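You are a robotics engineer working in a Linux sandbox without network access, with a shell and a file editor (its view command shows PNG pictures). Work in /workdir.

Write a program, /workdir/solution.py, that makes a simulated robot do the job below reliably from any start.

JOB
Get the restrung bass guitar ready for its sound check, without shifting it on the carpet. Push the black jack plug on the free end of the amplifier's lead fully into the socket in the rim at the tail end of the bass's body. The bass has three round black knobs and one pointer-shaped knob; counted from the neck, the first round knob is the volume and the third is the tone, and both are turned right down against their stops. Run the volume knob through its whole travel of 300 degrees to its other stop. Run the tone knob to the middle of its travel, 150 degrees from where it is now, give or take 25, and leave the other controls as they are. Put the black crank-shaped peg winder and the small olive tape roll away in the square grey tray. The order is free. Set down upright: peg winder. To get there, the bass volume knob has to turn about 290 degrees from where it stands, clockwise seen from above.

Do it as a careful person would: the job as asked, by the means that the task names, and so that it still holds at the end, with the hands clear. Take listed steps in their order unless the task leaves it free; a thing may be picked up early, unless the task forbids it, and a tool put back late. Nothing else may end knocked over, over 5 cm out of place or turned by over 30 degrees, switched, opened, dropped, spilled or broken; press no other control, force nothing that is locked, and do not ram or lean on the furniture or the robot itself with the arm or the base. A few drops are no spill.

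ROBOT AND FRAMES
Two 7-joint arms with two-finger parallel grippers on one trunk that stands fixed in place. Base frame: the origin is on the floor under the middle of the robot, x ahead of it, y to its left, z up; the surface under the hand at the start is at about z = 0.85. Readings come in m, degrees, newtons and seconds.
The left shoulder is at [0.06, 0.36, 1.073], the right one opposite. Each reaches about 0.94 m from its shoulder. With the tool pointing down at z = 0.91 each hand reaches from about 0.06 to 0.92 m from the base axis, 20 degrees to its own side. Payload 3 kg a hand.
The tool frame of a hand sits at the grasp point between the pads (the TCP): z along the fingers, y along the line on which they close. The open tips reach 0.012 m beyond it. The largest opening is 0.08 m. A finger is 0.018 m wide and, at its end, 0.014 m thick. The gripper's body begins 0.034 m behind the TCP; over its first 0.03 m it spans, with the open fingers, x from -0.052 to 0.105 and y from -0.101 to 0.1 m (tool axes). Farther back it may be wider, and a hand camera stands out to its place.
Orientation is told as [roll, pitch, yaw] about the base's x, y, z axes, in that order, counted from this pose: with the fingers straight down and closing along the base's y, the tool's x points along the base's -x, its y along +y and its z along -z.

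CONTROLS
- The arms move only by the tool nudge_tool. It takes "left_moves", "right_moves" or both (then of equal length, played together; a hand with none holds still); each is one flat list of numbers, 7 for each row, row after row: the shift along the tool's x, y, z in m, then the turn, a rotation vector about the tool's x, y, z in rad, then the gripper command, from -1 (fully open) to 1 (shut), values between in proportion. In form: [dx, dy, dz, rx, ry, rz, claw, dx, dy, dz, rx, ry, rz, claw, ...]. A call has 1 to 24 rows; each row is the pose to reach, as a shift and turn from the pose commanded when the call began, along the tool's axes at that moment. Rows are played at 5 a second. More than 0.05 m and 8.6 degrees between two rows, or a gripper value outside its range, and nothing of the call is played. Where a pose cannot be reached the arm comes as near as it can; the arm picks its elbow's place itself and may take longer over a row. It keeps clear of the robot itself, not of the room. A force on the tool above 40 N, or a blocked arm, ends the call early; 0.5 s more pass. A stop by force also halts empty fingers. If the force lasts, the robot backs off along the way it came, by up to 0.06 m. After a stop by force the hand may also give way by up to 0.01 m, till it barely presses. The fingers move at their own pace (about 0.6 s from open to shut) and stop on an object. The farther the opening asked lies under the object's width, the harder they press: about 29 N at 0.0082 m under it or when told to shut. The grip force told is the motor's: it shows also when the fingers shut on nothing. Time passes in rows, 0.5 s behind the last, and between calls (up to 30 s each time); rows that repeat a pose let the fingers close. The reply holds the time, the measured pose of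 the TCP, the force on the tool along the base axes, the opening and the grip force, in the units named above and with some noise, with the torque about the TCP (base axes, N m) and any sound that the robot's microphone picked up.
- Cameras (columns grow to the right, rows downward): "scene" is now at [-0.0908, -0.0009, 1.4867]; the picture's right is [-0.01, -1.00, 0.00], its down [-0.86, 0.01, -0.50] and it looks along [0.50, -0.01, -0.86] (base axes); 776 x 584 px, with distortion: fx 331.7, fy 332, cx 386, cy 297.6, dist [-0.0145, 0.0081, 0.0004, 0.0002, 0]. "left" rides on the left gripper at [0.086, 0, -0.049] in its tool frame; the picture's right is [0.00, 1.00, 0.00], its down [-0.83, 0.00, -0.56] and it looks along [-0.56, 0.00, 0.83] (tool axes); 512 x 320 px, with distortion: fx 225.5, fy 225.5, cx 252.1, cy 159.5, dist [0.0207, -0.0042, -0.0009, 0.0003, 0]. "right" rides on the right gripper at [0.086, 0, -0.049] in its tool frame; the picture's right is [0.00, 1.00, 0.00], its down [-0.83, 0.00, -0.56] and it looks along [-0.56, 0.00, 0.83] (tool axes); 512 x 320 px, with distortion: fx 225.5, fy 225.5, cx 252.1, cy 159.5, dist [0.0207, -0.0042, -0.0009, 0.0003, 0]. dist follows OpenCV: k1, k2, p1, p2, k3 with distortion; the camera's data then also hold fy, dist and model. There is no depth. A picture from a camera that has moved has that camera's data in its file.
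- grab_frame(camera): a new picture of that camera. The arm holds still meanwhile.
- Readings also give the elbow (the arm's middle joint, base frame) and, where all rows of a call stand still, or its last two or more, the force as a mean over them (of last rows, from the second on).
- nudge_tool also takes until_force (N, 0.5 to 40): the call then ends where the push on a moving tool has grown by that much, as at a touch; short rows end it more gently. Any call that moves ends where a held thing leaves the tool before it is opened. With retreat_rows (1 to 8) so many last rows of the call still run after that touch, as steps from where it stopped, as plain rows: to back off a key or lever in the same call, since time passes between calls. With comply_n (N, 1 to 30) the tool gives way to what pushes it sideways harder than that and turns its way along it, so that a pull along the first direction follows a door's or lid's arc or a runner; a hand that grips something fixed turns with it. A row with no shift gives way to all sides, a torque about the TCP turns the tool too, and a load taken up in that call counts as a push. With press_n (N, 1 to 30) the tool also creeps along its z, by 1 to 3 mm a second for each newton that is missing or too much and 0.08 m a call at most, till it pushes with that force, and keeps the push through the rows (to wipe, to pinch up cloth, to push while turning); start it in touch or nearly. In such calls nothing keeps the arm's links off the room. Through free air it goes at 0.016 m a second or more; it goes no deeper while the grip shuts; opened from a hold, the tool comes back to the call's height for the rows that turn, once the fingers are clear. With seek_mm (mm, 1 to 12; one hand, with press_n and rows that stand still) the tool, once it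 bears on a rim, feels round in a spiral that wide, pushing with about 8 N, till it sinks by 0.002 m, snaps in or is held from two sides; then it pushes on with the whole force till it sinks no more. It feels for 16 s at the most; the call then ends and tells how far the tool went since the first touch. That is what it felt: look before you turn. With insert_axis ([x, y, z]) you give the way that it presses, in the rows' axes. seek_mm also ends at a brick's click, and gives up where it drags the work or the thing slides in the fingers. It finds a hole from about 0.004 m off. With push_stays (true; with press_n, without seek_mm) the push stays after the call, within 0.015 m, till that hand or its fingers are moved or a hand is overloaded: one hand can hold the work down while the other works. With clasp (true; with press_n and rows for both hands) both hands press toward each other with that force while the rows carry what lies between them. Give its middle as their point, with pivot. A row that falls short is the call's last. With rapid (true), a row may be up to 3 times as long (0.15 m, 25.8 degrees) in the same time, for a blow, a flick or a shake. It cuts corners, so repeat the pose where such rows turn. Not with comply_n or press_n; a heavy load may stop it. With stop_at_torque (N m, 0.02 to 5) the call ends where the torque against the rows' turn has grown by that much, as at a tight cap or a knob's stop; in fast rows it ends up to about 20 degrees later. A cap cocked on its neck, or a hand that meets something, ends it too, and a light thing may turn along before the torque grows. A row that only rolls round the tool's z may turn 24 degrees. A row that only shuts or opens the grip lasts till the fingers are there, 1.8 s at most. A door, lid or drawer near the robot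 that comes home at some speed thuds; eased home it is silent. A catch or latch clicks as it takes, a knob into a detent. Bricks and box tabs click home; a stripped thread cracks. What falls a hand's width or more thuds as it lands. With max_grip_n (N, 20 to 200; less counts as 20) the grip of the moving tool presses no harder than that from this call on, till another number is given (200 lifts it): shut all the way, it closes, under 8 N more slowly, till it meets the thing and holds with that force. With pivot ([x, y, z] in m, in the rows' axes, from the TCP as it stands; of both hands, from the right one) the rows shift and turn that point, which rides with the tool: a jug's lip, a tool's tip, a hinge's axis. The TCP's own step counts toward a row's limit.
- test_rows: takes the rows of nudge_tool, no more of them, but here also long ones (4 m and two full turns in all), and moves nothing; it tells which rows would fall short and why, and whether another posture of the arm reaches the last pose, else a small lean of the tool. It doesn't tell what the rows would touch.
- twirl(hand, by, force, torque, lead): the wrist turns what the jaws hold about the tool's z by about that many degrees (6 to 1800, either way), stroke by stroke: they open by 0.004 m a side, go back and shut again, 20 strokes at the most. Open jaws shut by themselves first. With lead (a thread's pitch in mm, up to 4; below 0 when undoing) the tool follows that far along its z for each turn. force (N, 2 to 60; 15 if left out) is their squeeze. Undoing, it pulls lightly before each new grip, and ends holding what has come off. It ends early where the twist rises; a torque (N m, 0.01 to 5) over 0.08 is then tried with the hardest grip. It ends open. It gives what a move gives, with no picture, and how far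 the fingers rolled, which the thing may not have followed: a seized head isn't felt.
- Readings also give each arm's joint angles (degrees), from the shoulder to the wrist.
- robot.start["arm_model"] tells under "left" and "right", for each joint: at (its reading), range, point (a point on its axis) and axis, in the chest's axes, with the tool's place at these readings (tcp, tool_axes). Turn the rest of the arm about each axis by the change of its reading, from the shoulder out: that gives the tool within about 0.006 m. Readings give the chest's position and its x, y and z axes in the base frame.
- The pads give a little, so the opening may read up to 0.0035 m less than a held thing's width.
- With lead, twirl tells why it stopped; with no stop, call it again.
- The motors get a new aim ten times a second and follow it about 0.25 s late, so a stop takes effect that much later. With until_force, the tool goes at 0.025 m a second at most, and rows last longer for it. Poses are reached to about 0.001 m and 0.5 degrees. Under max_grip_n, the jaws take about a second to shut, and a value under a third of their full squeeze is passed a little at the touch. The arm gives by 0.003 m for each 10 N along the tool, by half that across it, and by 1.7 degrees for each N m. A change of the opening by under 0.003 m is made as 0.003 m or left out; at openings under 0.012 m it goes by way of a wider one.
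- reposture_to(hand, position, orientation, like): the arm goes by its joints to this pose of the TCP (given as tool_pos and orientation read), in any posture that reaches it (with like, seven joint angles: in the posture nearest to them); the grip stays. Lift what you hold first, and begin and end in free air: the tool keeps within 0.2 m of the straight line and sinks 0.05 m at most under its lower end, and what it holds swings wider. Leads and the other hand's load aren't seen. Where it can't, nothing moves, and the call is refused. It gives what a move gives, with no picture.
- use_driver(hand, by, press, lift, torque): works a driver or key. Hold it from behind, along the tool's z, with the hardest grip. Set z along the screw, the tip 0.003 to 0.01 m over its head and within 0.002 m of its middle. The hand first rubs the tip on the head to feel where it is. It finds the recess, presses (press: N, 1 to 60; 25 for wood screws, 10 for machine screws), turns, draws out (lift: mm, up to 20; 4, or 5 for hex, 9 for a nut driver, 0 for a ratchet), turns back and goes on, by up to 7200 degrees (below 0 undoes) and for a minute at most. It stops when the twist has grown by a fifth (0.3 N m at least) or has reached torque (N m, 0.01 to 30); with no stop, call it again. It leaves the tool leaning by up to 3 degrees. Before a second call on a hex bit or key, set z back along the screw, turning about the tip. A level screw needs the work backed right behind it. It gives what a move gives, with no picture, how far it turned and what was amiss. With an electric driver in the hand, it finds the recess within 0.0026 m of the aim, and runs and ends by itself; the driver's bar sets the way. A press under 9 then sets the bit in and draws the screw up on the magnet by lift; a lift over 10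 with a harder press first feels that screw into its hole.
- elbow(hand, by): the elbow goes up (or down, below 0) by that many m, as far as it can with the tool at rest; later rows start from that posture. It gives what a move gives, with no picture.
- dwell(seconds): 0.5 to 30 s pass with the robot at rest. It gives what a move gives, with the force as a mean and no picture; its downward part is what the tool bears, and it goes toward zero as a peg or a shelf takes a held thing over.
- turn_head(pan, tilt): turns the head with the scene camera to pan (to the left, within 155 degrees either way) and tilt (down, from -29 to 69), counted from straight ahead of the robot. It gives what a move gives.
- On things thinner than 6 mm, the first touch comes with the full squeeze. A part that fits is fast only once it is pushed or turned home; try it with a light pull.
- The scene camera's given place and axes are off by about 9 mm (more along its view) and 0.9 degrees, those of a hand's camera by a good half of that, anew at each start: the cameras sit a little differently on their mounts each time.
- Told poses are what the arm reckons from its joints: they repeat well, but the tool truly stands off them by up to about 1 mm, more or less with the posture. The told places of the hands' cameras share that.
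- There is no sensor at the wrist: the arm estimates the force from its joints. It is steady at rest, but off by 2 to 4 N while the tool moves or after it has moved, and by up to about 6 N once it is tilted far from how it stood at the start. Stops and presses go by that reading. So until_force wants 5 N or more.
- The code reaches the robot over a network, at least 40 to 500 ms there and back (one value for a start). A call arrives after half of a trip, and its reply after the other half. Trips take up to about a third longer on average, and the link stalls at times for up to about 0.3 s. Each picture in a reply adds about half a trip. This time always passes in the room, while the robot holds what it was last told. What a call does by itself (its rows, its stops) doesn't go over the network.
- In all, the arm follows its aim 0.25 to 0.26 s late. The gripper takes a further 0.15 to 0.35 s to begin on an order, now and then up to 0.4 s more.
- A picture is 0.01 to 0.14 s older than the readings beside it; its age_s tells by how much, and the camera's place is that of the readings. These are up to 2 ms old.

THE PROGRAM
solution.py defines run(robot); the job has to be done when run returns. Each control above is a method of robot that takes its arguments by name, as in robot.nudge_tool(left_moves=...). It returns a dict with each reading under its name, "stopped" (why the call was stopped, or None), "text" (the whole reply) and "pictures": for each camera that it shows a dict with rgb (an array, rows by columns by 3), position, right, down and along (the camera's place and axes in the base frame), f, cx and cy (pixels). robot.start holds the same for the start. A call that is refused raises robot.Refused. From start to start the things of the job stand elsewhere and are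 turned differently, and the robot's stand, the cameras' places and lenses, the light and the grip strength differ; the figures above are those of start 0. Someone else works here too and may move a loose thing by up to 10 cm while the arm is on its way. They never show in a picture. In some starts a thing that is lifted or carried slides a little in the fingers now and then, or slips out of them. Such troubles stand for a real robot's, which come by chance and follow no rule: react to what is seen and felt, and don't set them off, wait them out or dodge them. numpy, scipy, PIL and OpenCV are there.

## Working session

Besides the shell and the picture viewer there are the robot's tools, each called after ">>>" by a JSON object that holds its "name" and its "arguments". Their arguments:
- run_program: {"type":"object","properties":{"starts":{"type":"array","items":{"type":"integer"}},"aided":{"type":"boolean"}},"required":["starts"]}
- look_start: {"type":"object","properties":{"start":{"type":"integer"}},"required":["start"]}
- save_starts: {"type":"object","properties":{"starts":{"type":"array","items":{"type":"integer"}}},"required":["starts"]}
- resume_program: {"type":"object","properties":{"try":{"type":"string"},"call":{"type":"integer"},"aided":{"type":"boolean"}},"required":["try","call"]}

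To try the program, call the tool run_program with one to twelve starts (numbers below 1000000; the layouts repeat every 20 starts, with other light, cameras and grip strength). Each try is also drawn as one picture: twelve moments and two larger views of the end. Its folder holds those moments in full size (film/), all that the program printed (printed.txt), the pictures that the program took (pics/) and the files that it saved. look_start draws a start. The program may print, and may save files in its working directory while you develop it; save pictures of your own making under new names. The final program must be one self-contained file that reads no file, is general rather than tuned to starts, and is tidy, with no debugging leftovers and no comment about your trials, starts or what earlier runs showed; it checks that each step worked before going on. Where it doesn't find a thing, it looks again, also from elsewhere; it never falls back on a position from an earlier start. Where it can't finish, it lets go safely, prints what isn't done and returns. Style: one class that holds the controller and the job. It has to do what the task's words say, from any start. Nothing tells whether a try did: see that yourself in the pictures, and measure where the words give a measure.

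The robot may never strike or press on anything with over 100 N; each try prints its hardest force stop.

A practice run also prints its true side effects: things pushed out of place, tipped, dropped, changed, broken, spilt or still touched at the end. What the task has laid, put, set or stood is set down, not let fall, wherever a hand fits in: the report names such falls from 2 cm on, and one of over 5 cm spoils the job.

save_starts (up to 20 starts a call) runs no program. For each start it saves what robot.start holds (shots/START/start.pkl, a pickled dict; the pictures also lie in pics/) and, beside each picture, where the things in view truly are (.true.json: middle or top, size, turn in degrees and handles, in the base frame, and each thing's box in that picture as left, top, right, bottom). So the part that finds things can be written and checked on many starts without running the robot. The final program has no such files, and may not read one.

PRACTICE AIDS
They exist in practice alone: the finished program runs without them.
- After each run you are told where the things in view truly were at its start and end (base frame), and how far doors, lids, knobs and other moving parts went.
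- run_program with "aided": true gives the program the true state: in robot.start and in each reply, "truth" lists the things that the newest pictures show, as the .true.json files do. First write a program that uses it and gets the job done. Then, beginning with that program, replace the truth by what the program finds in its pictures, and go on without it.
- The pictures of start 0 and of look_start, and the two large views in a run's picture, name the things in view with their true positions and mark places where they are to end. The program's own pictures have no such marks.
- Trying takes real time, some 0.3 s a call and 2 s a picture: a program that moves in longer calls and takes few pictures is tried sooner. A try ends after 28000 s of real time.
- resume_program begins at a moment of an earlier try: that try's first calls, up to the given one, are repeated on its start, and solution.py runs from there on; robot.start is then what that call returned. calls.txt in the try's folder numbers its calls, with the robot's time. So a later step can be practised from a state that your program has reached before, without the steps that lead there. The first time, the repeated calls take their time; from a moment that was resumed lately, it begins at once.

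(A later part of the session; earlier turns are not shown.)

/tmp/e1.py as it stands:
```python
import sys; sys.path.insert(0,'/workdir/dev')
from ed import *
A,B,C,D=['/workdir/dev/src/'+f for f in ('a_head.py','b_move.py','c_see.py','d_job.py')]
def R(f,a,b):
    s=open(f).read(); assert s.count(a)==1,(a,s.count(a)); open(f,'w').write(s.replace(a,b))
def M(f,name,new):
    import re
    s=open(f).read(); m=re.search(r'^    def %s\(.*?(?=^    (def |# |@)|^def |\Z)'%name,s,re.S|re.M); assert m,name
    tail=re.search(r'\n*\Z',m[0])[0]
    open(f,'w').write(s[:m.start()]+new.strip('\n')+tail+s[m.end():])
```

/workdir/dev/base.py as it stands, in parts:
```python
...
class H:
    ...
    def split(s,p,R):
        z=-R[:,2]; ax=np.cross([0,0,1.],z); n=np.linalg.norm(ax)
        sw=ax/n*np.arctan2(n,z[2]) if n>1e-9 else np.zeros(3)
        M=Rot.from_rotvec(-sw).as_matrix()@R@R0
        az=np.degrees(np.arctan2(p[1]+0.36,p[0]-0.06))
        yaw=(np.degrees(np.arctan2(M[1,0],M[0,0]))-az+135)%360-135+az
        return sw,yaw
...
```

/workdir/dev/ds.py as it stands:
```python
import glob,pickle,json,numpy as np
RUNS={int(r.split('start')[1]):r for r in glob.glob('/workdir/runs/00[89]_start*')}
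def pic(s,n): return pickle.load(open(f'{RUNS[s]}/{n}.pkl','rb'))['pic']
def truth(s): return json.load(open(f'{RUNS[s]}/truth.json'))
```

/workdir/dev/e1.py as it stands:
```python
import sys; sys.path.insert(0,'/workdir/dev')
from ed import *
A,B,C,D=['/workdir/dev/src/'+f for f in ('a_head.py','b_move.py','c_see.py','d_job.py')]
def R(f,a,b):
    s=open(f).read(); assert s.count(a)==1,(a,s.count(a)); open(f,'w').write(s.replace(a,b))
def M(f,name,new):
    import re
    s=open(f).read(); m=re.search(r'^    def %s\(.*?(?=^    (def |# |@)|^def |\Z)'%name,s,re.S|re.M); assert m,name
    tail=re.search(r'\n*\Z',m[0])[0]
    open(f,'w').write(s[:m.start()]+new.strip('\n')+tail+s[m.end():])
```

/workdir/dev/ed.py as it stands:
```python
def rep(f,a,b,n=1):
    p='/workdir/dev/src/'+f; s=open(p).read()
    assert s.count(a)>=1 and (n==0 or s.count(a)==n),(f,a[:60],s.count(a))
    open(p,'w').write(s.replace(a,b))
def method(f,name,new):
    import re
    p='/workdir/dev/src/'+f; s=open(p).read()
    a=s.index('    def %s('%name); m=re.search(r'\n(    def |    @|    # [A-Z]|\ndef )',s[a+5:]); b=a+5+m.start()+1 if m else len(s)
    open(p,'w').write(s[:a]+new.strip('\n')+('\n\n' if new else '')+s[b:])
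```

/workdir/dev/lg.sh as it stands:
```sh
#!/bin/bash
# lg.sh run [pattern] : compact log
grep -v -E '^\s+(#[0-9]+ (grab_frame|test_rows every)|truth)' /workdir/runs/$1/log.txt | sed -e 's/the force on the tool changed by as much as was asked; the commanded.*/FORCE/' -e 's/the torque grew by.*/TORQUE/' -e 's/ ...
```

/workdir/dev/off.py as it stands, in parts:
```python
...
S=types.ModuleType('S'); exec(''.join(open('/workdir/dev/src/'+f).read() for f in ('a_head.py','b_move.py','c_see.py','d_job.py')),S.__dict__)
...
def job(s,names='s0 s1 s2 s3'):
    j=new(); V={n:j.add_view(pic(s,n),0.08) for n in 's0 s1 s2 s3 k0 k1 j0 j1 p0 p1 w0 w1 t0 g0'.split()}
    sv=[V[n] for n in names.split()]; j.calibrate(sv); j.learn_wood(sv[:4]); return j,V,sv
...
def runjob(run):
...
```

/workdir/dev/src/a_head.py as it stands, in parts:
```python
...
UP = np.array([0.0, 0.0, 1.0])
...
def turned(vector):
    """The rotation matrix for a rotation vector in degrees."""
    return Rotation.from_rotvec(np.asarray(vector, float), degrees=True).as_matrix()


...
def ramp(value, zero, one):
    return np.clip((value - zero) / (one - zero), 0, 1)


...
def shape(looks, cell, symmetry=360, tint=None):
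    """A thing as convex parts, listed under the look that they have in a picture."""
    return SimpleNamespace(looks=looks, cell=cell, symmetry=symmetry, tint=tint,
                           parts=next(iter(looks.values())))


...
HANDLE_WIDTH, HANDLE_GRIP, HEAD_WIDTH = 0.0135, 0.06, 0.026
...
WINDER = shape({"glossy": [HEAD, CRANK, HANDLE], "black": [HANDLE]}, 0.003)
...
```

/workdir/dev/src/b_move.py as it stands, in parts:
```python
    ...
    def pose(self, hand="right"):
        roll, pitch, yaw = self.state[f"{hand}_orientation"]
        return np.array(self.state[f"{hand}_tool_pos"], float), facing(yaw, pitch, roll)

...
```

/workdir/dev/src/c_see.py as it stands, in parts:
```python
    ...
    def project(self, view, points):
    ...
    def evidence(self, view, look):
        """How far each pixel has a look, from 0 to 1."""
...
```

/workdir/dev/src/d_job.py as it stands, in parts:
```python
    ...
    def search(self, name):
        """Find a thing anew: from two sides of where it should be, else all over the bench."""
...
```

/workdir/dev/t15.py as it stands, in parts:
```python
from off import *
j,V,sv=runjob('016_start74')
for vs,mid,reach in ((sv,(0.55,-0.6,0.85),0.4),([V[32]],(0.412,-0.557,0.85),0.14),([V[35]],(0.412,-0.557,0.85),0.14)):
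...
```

```bash
cd /workdir/dev; for r in 017_start50 018_start51 018_start52 018_start53; do echo "=== $r"; W=130 ./lg.sh $r | awk '/DROPPED winder/{f=1} f' | grep -vE "seek\(\[tray|search|stow|grasps" | grep -vE "gap 0.0(79|80)" | awk '/= Thing/{if(p)print; p=0; next} {p=1; print}' | head -42; done
```

```text
=== 017_start50
DROPPED winder
   #59 r [0.4667,-0.5923,0.9829] [-0.1,24.8,-6.3] F[0.8,-1.2,0.5] M-0.29 gap 0.0  
   #60 r [0.4667,-0.5923,0.9826] [-0.1,24.9,-6.3] F[0.8,-1.1,0.4] M-0.29 gap 0.0099  
   #61 r [0.4813,-0.5942,1.0148] [-0.1,24.8,-6.3] F[-0.2,0.1,0.5] M-0.22 gap 0.0099  
  100.4 seek([winder]) -> False
           = Thing([0.4272,-0.5881,0.85] -96 q0.00 c0)
  106.1 seek([winder]) -> True
           = Thing([0.466,-0.5964,0.85] -145 q0.53 c380 LYING)
  109.2 seek([winder]) -> False
           = Thing([0.466,-0.5964,0.85] -145 q0.53 c380 LYING)
  114.6 seek([winder]) -> False
           = Thing([0.466,-0.5964,0.85] -145 q0.53 c380 LYING)
  120.8 seek([winder]) -> True
           = Thing([0.4631,-0.5984,0.85] -138 q0.52 c331 LYING)
  120.8 still_there([winder]) -> False
           = Thing([0.4631,-0.5984,0.85] -138 q0.52 c331 LYING)
  120.8 take([winder]) -> False
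           = Thing([0.4631,-0.5984,0.85] -138 q0.52 c331 LYING)
  120.8 stand_up() -> None
  126.6 seek([winder]) -> False
           = Thing([0.4631,-0.5984,0.85] -138 q0.52 c331 LYING)
  132.8 seek([winder]) -> False
           = Thing([0.4631,-0.5984,0.85] -138 q0.52 c331 LYING)
  151.0 seek([winder]) -> True
           = Thing([0.7983,-0.7523,0.85] -56 q0.62 c174 LYING)
  157.1 seek([winder]) -> False
           = Thing([0.7983,-0.7523,0.85] -56 q0.62 c174 LYING)
  163.0 seek([winder]) -> True
           = Thing([0.8099,-0.8193,0.85] 82 q0.51 c541 LYING)
  163.0 still_there([winder]) -> False
           = Thing([0.8099,-0.8193,0.85] 82 q0.51 c541 LYING)
  163.0 take([winder]) -> False
           = Thing([0.8099,-0.8193,0.85] 82 q0.51 c541 LYING)
  163.0 stand_up() -> None
  167.8 seek([winder]) -> True
           = Thing([0.8004,-0.802,0.85] 67 q0.52 c661 LYING)
  171.9 seek([winder]) -> False
           = Thing([0.8004,-0.802,0.85] 67 q0.52 c661 LYING)
  175.7 seek([winder]) -> False
           = Thing([0.8004,-0.802,0.85] 67 q0.52 c661 LYING)
  179.8 seek([winder]) -> False
           = Thing([0.8004,-0.802,0.85] 67 q0.52 c661 LYING)
=== 018_start51
DROPPED winder
   #46 r [0.4415,-0.5482,0.9382] [-0.2,22.1,2.0] F[0.1,-0.8,0.7] M-0.09 gap 0.0099  
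   #47 r [0.455,-0.5476,0.9703] [-0.2,22.0,2.0] F[0.4,-0.4,-0.5] M-0.08 gap 0.0099  
           = Thing([0.4172,-0.5321,0.85] 92 q0.87 c4634)
   67.5 seek([winder]) -> True
           = Thing([0.4995,-0.5407,0.85] 158 q0.54 c389 LYING)
   72.4 seek([winder]) -> False
           = Thing([0.4995,-0.5407,0.85] 158 q0.54 c389 LYING)
   78.8 seek([winder]) -> True
           = Thing([0.4966,-0.5401,0.85] 158 q0.70 c751 LYING)
   78.8 still_there([winder]) -> False
           = Thing([0.4966,-0.5401,0.85] 158 q0.70 c751 LYING)
   78.8 take([winder]) -> False
           = Thing([0.4966,-0.5401,0.85] 158 q0.70 c751 LYING)
   78.8 stand_up() -> None
   83.1 seek([winder]) -> True
           = Thing([0.4974,-0.5413,0.85] 158 q0.58 c633 LYING)
   85.3 seek([winder]) -> False
           = Thing([0.4974,-0.5413,0.85] 158 q0.58 c633 LYING)
   89.5 seek([winder]) -> True
           = Thing([0.4976,-0.5407,0.85] 157 q0.59 c713 LYING)
   89.5 still_there([winder]) -> False
           = Thing([0.4976,-0.5407,0.85] 157 q0.59 c713 LYING)
   89.5 take([winder]) -> False
           = Thing([0.4976,-0.5407,0.85] 157 q0.59 c713 LYING)
   89.5 stand_up() -> None
   93.8 seek([winder]) -> True
           = Thing([0.4979,-0.5407,0.85] 157 q0.58 c712 LYING)
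  101.3 seek([winder]) -> False
           = Thing([0.4979,-0.5407,0.85] 157 q0.58 c712 LYING)
  107.7 seek([winder]) -> True
           = Thing([0.4969,-0.5401,0.85] 158 q0.70 c740 LYING)
  107.7 still_there([winder]) -> False
           = Thing([0.4969,-0.5401,0.85] 158 q0.70 c740 LYING)
  107.7 take([winder]) -> False
           = Thing([0.4969,-0.5401,0.85] 158 q0.70 c740 LYING)
  107.7 stand_up() -> None
  112.0 seek([winder]) -> True
           = Thing([0.4975,-0.5405,0.85] 159 q0.58 c640 LYING)
  114.2 still_there([winder]) -> True
           = Thing([0.4997,-0.5443,0.85] 158 q0.55 c232 LYING)
   #85 r [0.4404,-0.5465,0.8904] [-0.1,0.2,-20.5] F[0.2,-0.4,0.2] M-0.06 gap 0.0384  
=== 018_start52
DROPPED winder
   #46 r [0.3517,-0.4304,0.9385] [0.2,21.8,-35.7] F[-2.5,-0.4,0.4] M-0.08 gap 0.0099  
   #47 r [0.3616,-0.4381,0.9707] [0.2,21.7,-35.7] F[-1.1,-0.9,1.0] M-0.05 gap 0.0099  
           = Thing([0.3552,-0.4571,0.85] 69 q0.90 c4804)
   70.2 seek([winder]) -> False
           = Thing([0.3338,-0.4173,0.854] 53 q0.00 c0)
   75.3 seek([winder]) -> True
           = Thing([0.2805,-0.5183,0.85] 104 q0.52 c261)
   80.0 seek([winder]) -> False
           = Thing([0.2805,-0.5183,0.85] 104 q0.52 c261)
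   87.2 seek([winder]) -> False
           = Thing([0.2805,-0.5183,0.85] 104 q0.52 c261)
   92.3 seek([winder]) -> False
           = Thing([0.2805,-0.5183,0.85] 104 q0.52 c261)
  108.9 seek([winder]) -> False
  129.6 seek([winder]) -> True
           = Thing([0.796,-0.7467,0.85] -56 q0.62 c232 LYING)
  129.6 still_there([winder]) -> False
           = Thing([0.796,-0.7467,0.85] -56 q0.62 c232 LYING)
  129.6 take([winder]) -> False
           = Thing([0.796,-0.7467,0.85] -56 q0.62 c232 LYING)
  138.9 seek([winder]) -> False
           = Thing([0.796,-0.7467,0.85] -56 q0.62 c232 LYING)
  142.7 seek([winder]) -> True
           = Thing([0.8032,-0.8085,0.85] 81 q0.52 c339 LYING)
  146.0 seek([winder]) -> False
           = Thing([0.8032,-0.8085,0.85] 81 q0.52 c339 LYING)
  150.5 seek([winder]) -> True
           = Thing([0.8022,-0.8024,0.85] 67 q0.53 c557 LYING)
  150.5 still_there([winder]) -> False
           = Thing([0.8022,-0.8024,0.85] 67 q0.53 c557 LYING)
  150.5 take([winder]) -> False
           = Thing([0.8022,-0.8024,0.85] 67 q0.53 c557 LYING)
  150.5 stand_up() -> None
  153.7 seek([winder]) -> True
           = Thing([0.802,-0.8024,0.85] 66 q0.55 c550 LYING)
  157.6 seek([winder]) -> False
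           = Thing([0.802,-0.8024,0.85] 66 q0.55 c550 LYING)
  162.7 seek([winder]) -> True
           = Thing([0.8025,-0.8018,0.85] 67 q0.54 c549 LYING)
  162.7 still_there([winder]) -> False
           = Thing([0.8025,-0.8018,0.85] 67 q0.54 c549 LYING)
=== 018_start53
DROPPED winder
   #46 r [0.3584,-0.673,0.9378] [0.0,22.1,118.5] F[0.4,-0.8,-0.5] M-0.17 gap 0.0099  
   #47 r [0.3512,-0.6611,0.9697] [0.1,22.1,118.6] F[0.2,-0.6,-0.2] M-0.12 gap 0.0099  
           = Thing([0.3721,-0.6444,0.85] 44 q0.84 c4244)
   72.5 seek([winder]) -> False
           = Thing([0.3692,-0.6928,0.854] -152 q0.00 c0)
   77.9 seek([winder]) -> True
           = Thing([0.2319,-0.5369,0.85] -53 q0.58 c430)
   81.9 seek([winder]) -> False
           = Thing([0.2319,-0.5369,0.85] -53 q0.58 c430)
   90.0 seek([winder]) -> False
           = Thing([0.2319,-0.5369,0.85] -53 q0.58 c430)
   95.4 seek([winder]) -> True
           = Thing([0.4408,-0.6496,0.85] -139 q0.64 c265 LYING)
   95.4 still_there([winder]) -> False
           = Thing([0.4408,-0.6496,0.85] -139 q0.64 c265 LYING)
   95.4 take([winder]) -> False
           = Thing([0.4408,-0.6496,0.85] -139 q0.64 c265 LYING)
  102.0 seek([winder]) -> True
           = Thing([0.3517,-0.6828,0.854] -154 q0.27 c281)
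END 105.3
```

```bash
cd /workdir/dev; cat > t17.py <<'E'
from off import *
import PIL.Image
ims=[]
for run in '017_start50 018_start51 018_start52 018_start53'.split():
    j,V,sv=runjob(run); txt=open(f'/workdir/runs/{run}/log.txt').read().split('DROPPED winder')[1]
    ks=[int(k) for k in re.findall(r'#(\d+) grab',txt)][:2]; print(run,ks)
    ims.append(np.hstack([V[k].rgb for k in ks]))
PIL.Image.fromarray(np.vstack(ims)).save('/tmp/m.png')
E
rm -f /tmp/m.png; python3 t17.py
```

```text
017_start50 [63, 65]
018_start51 [49, 51]
018_start52 [49, 51]
018_start53 [49, 51]
```

View /tmp/m.png

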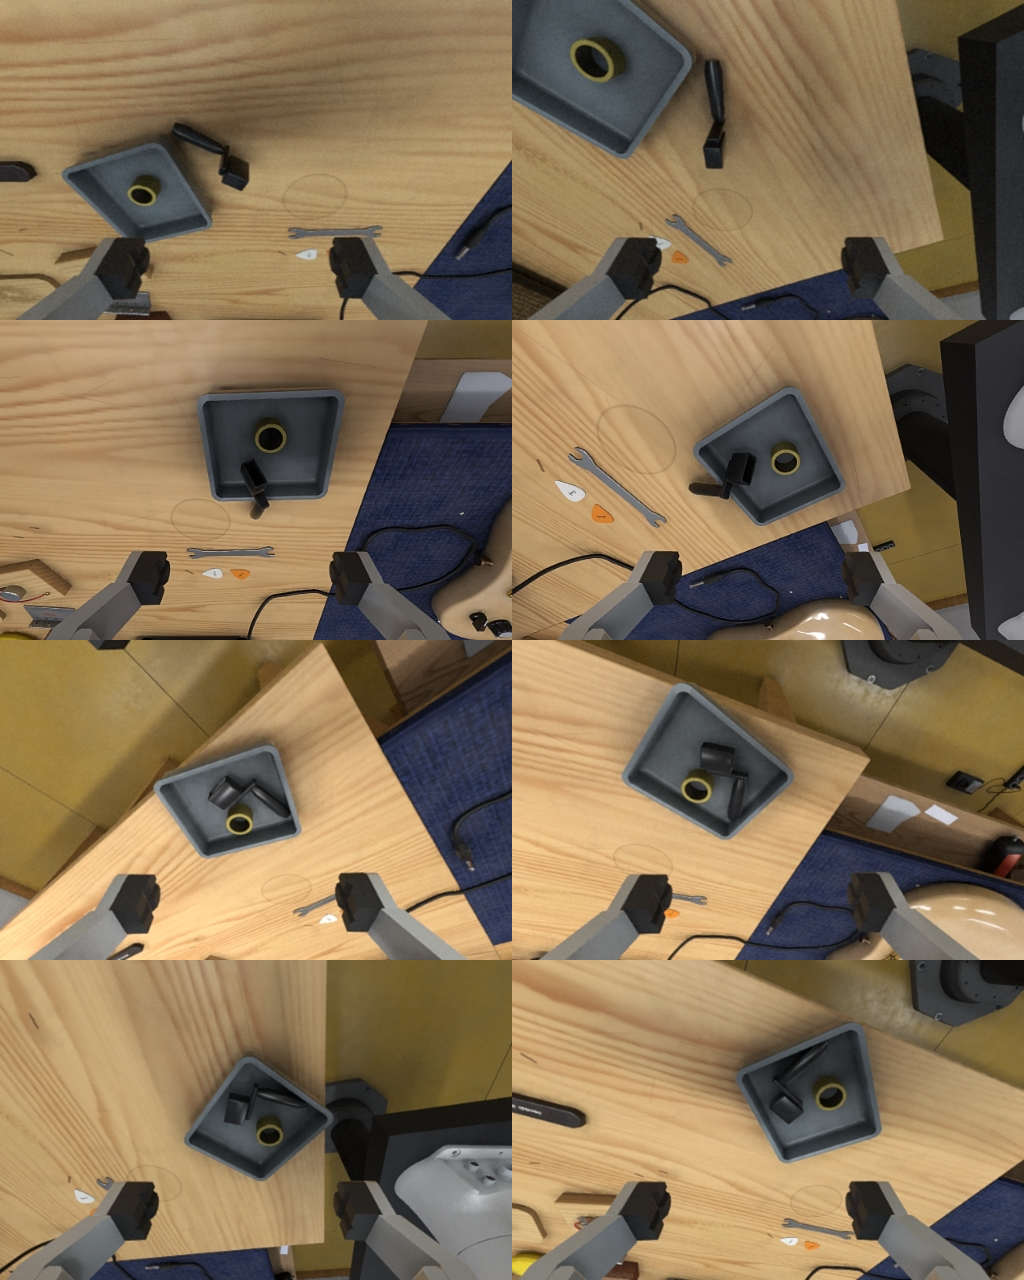

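```bash
cd /workdir/dev
cat > t17.py <<'E'
from off import *
import PIL.Image
ims=[]
for run,p in zip('017_start50 018_start51 018_start52 018_start53'.split(),[(0.448,-0.619,0.872),(0.47,-0.545,0.87),(0.368,-0.444,0.861),(0.36,-0.659,0.861)]):
    j,V,sv=runjob(run); txt=open(f'/workdir/runs/{run}/log.txt').read().split('DROPPED winder')[1]
    ks=[int(k) for k in re.findall(r'#(\d+) grab',txt)][:2]; row=[]
    print(re.search(r'peg[^;]*',txt)[0])
    for k in ks:
        v=V[k]; c=j.project(v,np.array(p)).astype(int); x=int(np.clip(c[0]-70,0,372)); y=int(np.clip(c[1]-70,0,180))
        cut=lambda im:cv2.resize(im[y:y+140,x:x+140],None,fx=1.5,fy=1.5)
        row+=[cut(np.clip(255*(v.rgb/255.)**0.6,0,255).astype(np.uint8))]+[cut(np.dstack([(j.evidence(v,l)*255).astype(np.uint8)]*3)) for l in('glossy','black')]
    ims.append(np.hstack(row))
PIL.Image.fromarray(np.vstack(ims)).save('/tmp/m.png')
E
rm -f /tmp/m.png; python3 t17.py
```

```text
peg [0.448, -0.619, 0.872] -121.0 90
peg [0.469, -0.546, 0.864] 42.0 123
peg [0.368, -0.444, 0.861] 97.0 90
peg [0.36, -0.659, 0.861] -113.0 90
```

View /tmp/m.png

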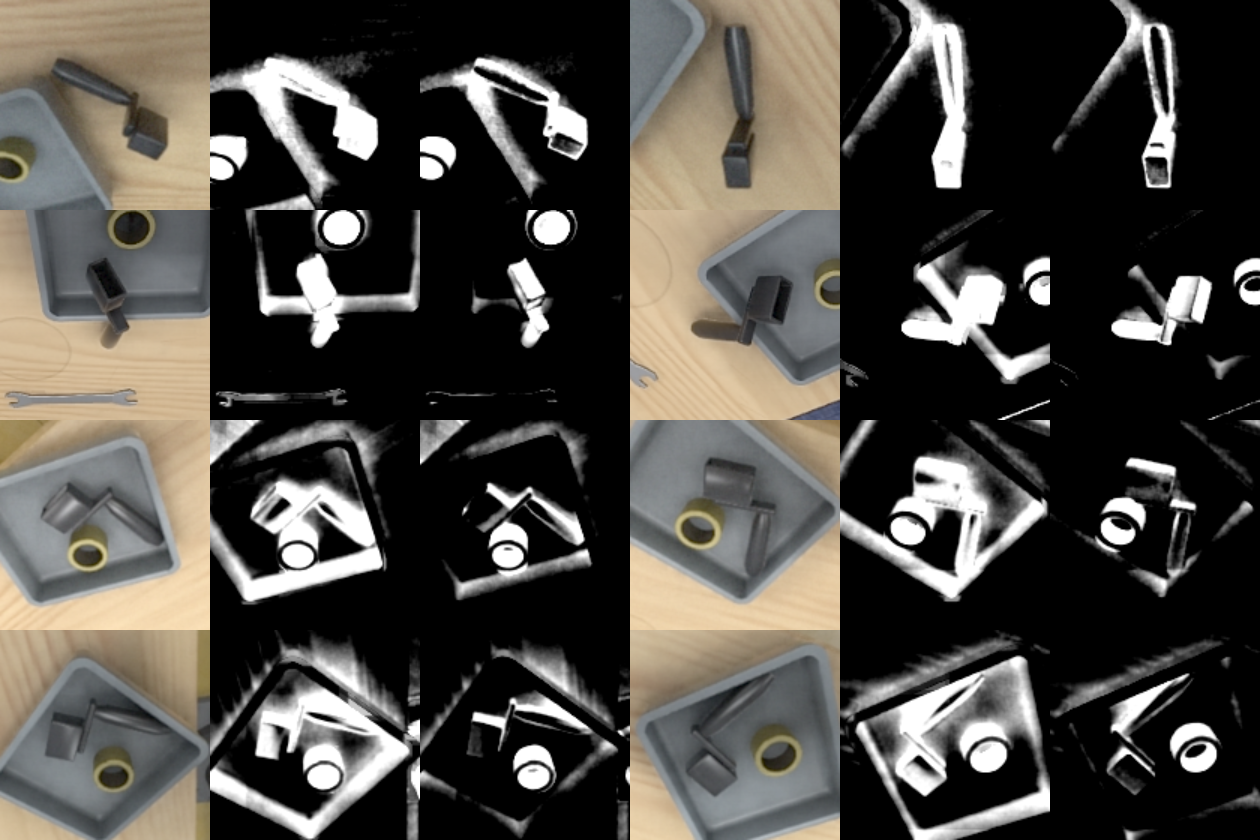

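```bash
cd /workdir/dev; cat > t17.py <<'E'
from off import *
import PIL.Image
ims=[]
cases=[('017_start50',(0.448,-0.619,0.872),[63,65]),('018_start51',(0.47,-0.545,0.87),[49,51]),('018_start52',(0.368,-0.444,0.861),[49,51]),('018_start53',(0.36,-0.659,0.861),[49,51]),('016_start74',(0.399,-0.571,0.88),[65,67])]
for run,p,ks in cases:
    j,V,sv=runjob(run); row=[]
    for k in ks:
        v=V[k]; c=j.project(v,np.array(p)).astype(int); x=int(np.clip(c[0]-70,0,372)); y=int(np.clip(c[1]-70,0,180))
        cut=lambda im:cv2.resize(im[y:y+140,x:x+140],None,fx=1.3,fy=1.3)
        r,g,b=np.moveaxis(np.log(cv2.GaussianBlur(v.rgb.astype(np.float32),(0,0),0.9)/j.wood+0.03),2,0)
        cm=lambda a,lo,hi:cv2.applyColorMap((S.ramp(a,lo,hi)*255).astype(np.uint8),cv2.COLORMAP_JET)[...,::-1]
        row+=[cut(np.clip(255*(v.rgb/255.)**0.6,0,255).astype(np.uint8)),cut(cm(b-r,0,1.0)),cut(cm((r+g+b)/3,-2.5,0))]
    ims.append(np.hstack(row))
PIL.Image.fromarray(np.vstack(ims)).save('/tmp/m.png')
E
rm -f /tmp/m.png; python3 t17.py
```

```text
(no output)
```

View /tmp/m.png

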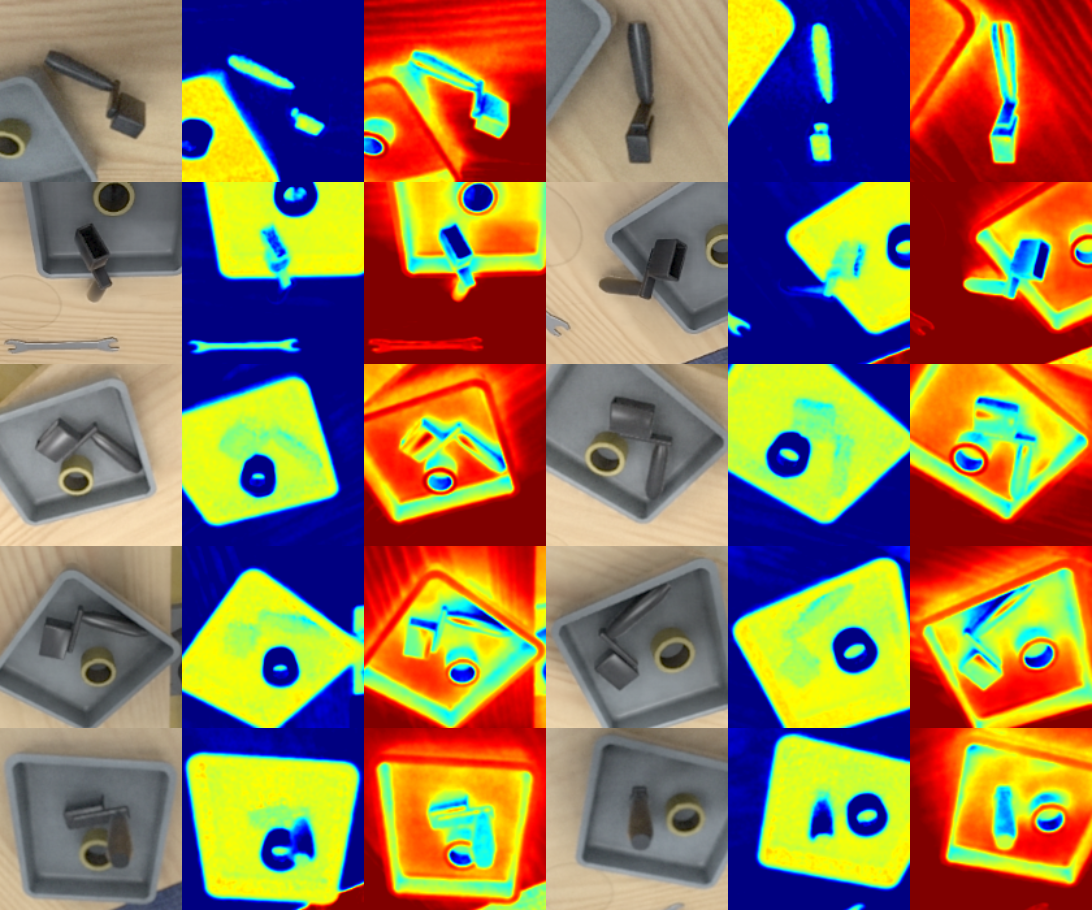

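```bash
cd /workdir/dev; cp -r src src_016; cat > /tmp/p.py <<'E'
from e1 import *
R(A,'''def placed(points, pose):
    """Points of a thing that stands at a pose (x, y, z, yaw)."""
    return points @ turned(pose[3] * UP).T + pose[:3]
''','''def attitude_of(pose):
    """The axes of a thing at a pose (x, y, z, yaw, pitch, roll); the last two may be left out."""
    return Rotation.from_euler("ZYX"[:len(pose) - 3], pose[3:], degrees=True).as_matrix()


def placed(points, pose):
    return points @ attitude_of(pose).T + pose[:3]
''')
R(A,'''# Fallen on either side, its frame lies under the grip, with x along the handle towards the crank.
FALLEN_WINDERS = [shape({"glossy": [part[:, [2, 0, 1]] * (-1, side, 1) + (HANDLE_GRIP, 0, HANDLE_WIDTH / 2)
                                    for part in WINDER.parts]}, 0.003) for side in (-1, 1)]
''','''# Fallen on a side or on the end of its head, its frame lies under the grip, with x along the handle to the crank.
FALLEN_WINDERS = [shape({"glossy": [part @ (turned([roll, 0, 0]) @ turned([0, -90, 0])).T + (HANDLE_GRIP, 0, height)
                                    for part in WINDER.parts]}, 0.003)
                  for roll, height in ((90, HANDLE_WIDTH / 2), (-90, HANDLE_WIDTH / 2), (0, 0.036))]
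''')
M(C,'evidence','''
    def evidence(self, view, look):
        """How far each pixel has a look, from 0 to 1."""
        if not view.maps:
            view.maps = self.looks(cv2.GaussianBlur(view.rgb.astype(np.float32), (0, 0), 0.6) / self.wood + 0.03)
        return view.maps[look]

    @staticmethod
    def looks(image):
        """A map for each look, from a picture whose colours are given as parts of the bench's."""
        def blur(values, size):
            return cv2.GaussianBlur(values, (0, 0), size)

        def morph(values, operation, size):
            return cv2.morphologyEx(values, operation, np.ones((size, size)))
        red, green, blue = np.moveaxis(np.log(blur(image, 0.7)), 2, 0)
        light, hue, cool, leafy = (red + green + blue) / 3, blue - red, 2 * (blue - green), green - (red + blue) / 2
        shade = image[..., 2] / morph(image[..., 2], cv2.MORPH_CLOSE, 61)
        shine = image[..., 0] / morph(image[..., 0], cv2.MORPH_OPEN, 21)
        hollow = image[..., 0] / morph(image[..., 0], cv2.MORPH_CLOSE, 41)

        carpet = ramp(cool, 0.9, 1.15)
        grey = ramp(cool, 0.25, 0.5) * (1 - carpet)
        black = ramp(shade * (1 + 0.5 * ramp(cool, 0.35, 0.55)), 0.65, 0.35) * (1 - carpet)
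        olive = ramp(leafy, 0.05, 0.11) * ramp(leafy, 0.45, 0.35) * ramp(green - red, -0.08, -0.01)
        dim = ramp(light, -0.7, -1.1) * (1 - carpet)
        metal = np.maximum(ramp(shine, 1.7, 2.6) * ramp(blur(carpet, 8), 0.3, 0.5), grey * ramp(light, -1.1, -0.7))

        # Glossy black plastic is dark or glints on the wood; in the tray only its hue tells it from the shade.
        glint = morph(grey, cv2.MORPH_TOPHAT, 25) * morph(black, cv2.MORPH_DILATE, 7)
        on_wood = np.maximum(ramp(shade, 0.7, 0.4) * (1 - carpet) * ramp(hue, -0.15, 0), glint)
        tray = morph(ramp(grey, 0.8, 0.95), cv2.MORPH_ERODE, 15)
        tray_hue = blur(morph(blur(hue, 3), cv2.MORPH_DILATE, 15) * tray, 20) / (blur(tray, 20) + 1e-6)
        in_tray = morph(morph(tray, cv2.MORPH_CLOSE, 61), cv2.MORPH_DILATE, 15)
        off_hue = ramp(tray_hue - blur(hue, 0.7), 0.04, 0.085) * ramp(shade, 1, 0.85) * (1 - olive)
        return {"black": black, "glossy": in_tray * off_hue + (1 - in_tray) * on_wood, "olive": olive,
                "roll": np.maximum(olive, black), "metal": metal, "grey": grey * ramp(light, -1.9, -1.5),
                "grille": ramp(light, -0.55, -0.85) * ramp(cool, 0.3, 0.1), "dim": dim,
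                "foreign": np.maximum.reduce([dim, grey, metal]), "fitting": np.maximum(black, grey),
                "cap": ramp(shade, 0.3, 0.7) * ramp(cool, 0.1, 0.3),
                "ring": np.maximum(ramp(cool, 0.2, 0.8), ramp(hollow, 0.6, 0.3))}
''')
E
PYTHONPATH=. python3 /tmp/p.py; cat > t17.py <<'E'
from off import *
import PIL.Image
ims=[]
cases=[('017_start50',(0.448,-0.619,0.872),[63,65]),('018_start51',(0.47,-0.545,0.87),[49,51]),('018_start52',(0.368,-0.444,0.861),[49,51]),('018_start53',(0.36,-0.659,0.861),[49,51]),('016_start74',(0.399,-0.571,0.88),[65,67]),('015_start50',(0.486,-0.595,0.857),[74,67]),('016_start55',(0.417,-0.559,0.88),[49,51]),('016_start79',(0.41,-0.51,0.88),[49,51])]
for run,p,ks in cases:
    j,V,sv=runjob(run); row=[]
    for k in ks:
        v=V[k]; c=j.project(v,np.array(p)).astype(int); x=int(np.clip(c[0]-80,0,352)); y=int(np.clip(c[1]-80,0,160))
        cut=lambda im:im[y:y+160,x:x+160]
        row+=[cut(np.clip(255*(v.rgb/255.)**0.6,0,255).astype(np.uint8)),cut(np.dstack([(j.evidence(v,'glossy')*255).astype(np.uint8)]*3))]
    ims.append(np.hstack(row))
PIL.Image.fromarray(np.hstack([np.vstack(ims[:4]),np.vstack(ims[4:])])).save('/tmp/m.png')
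E
rm -f /tmp/m.png; python3 t17.py
```

```text
(no output)
```

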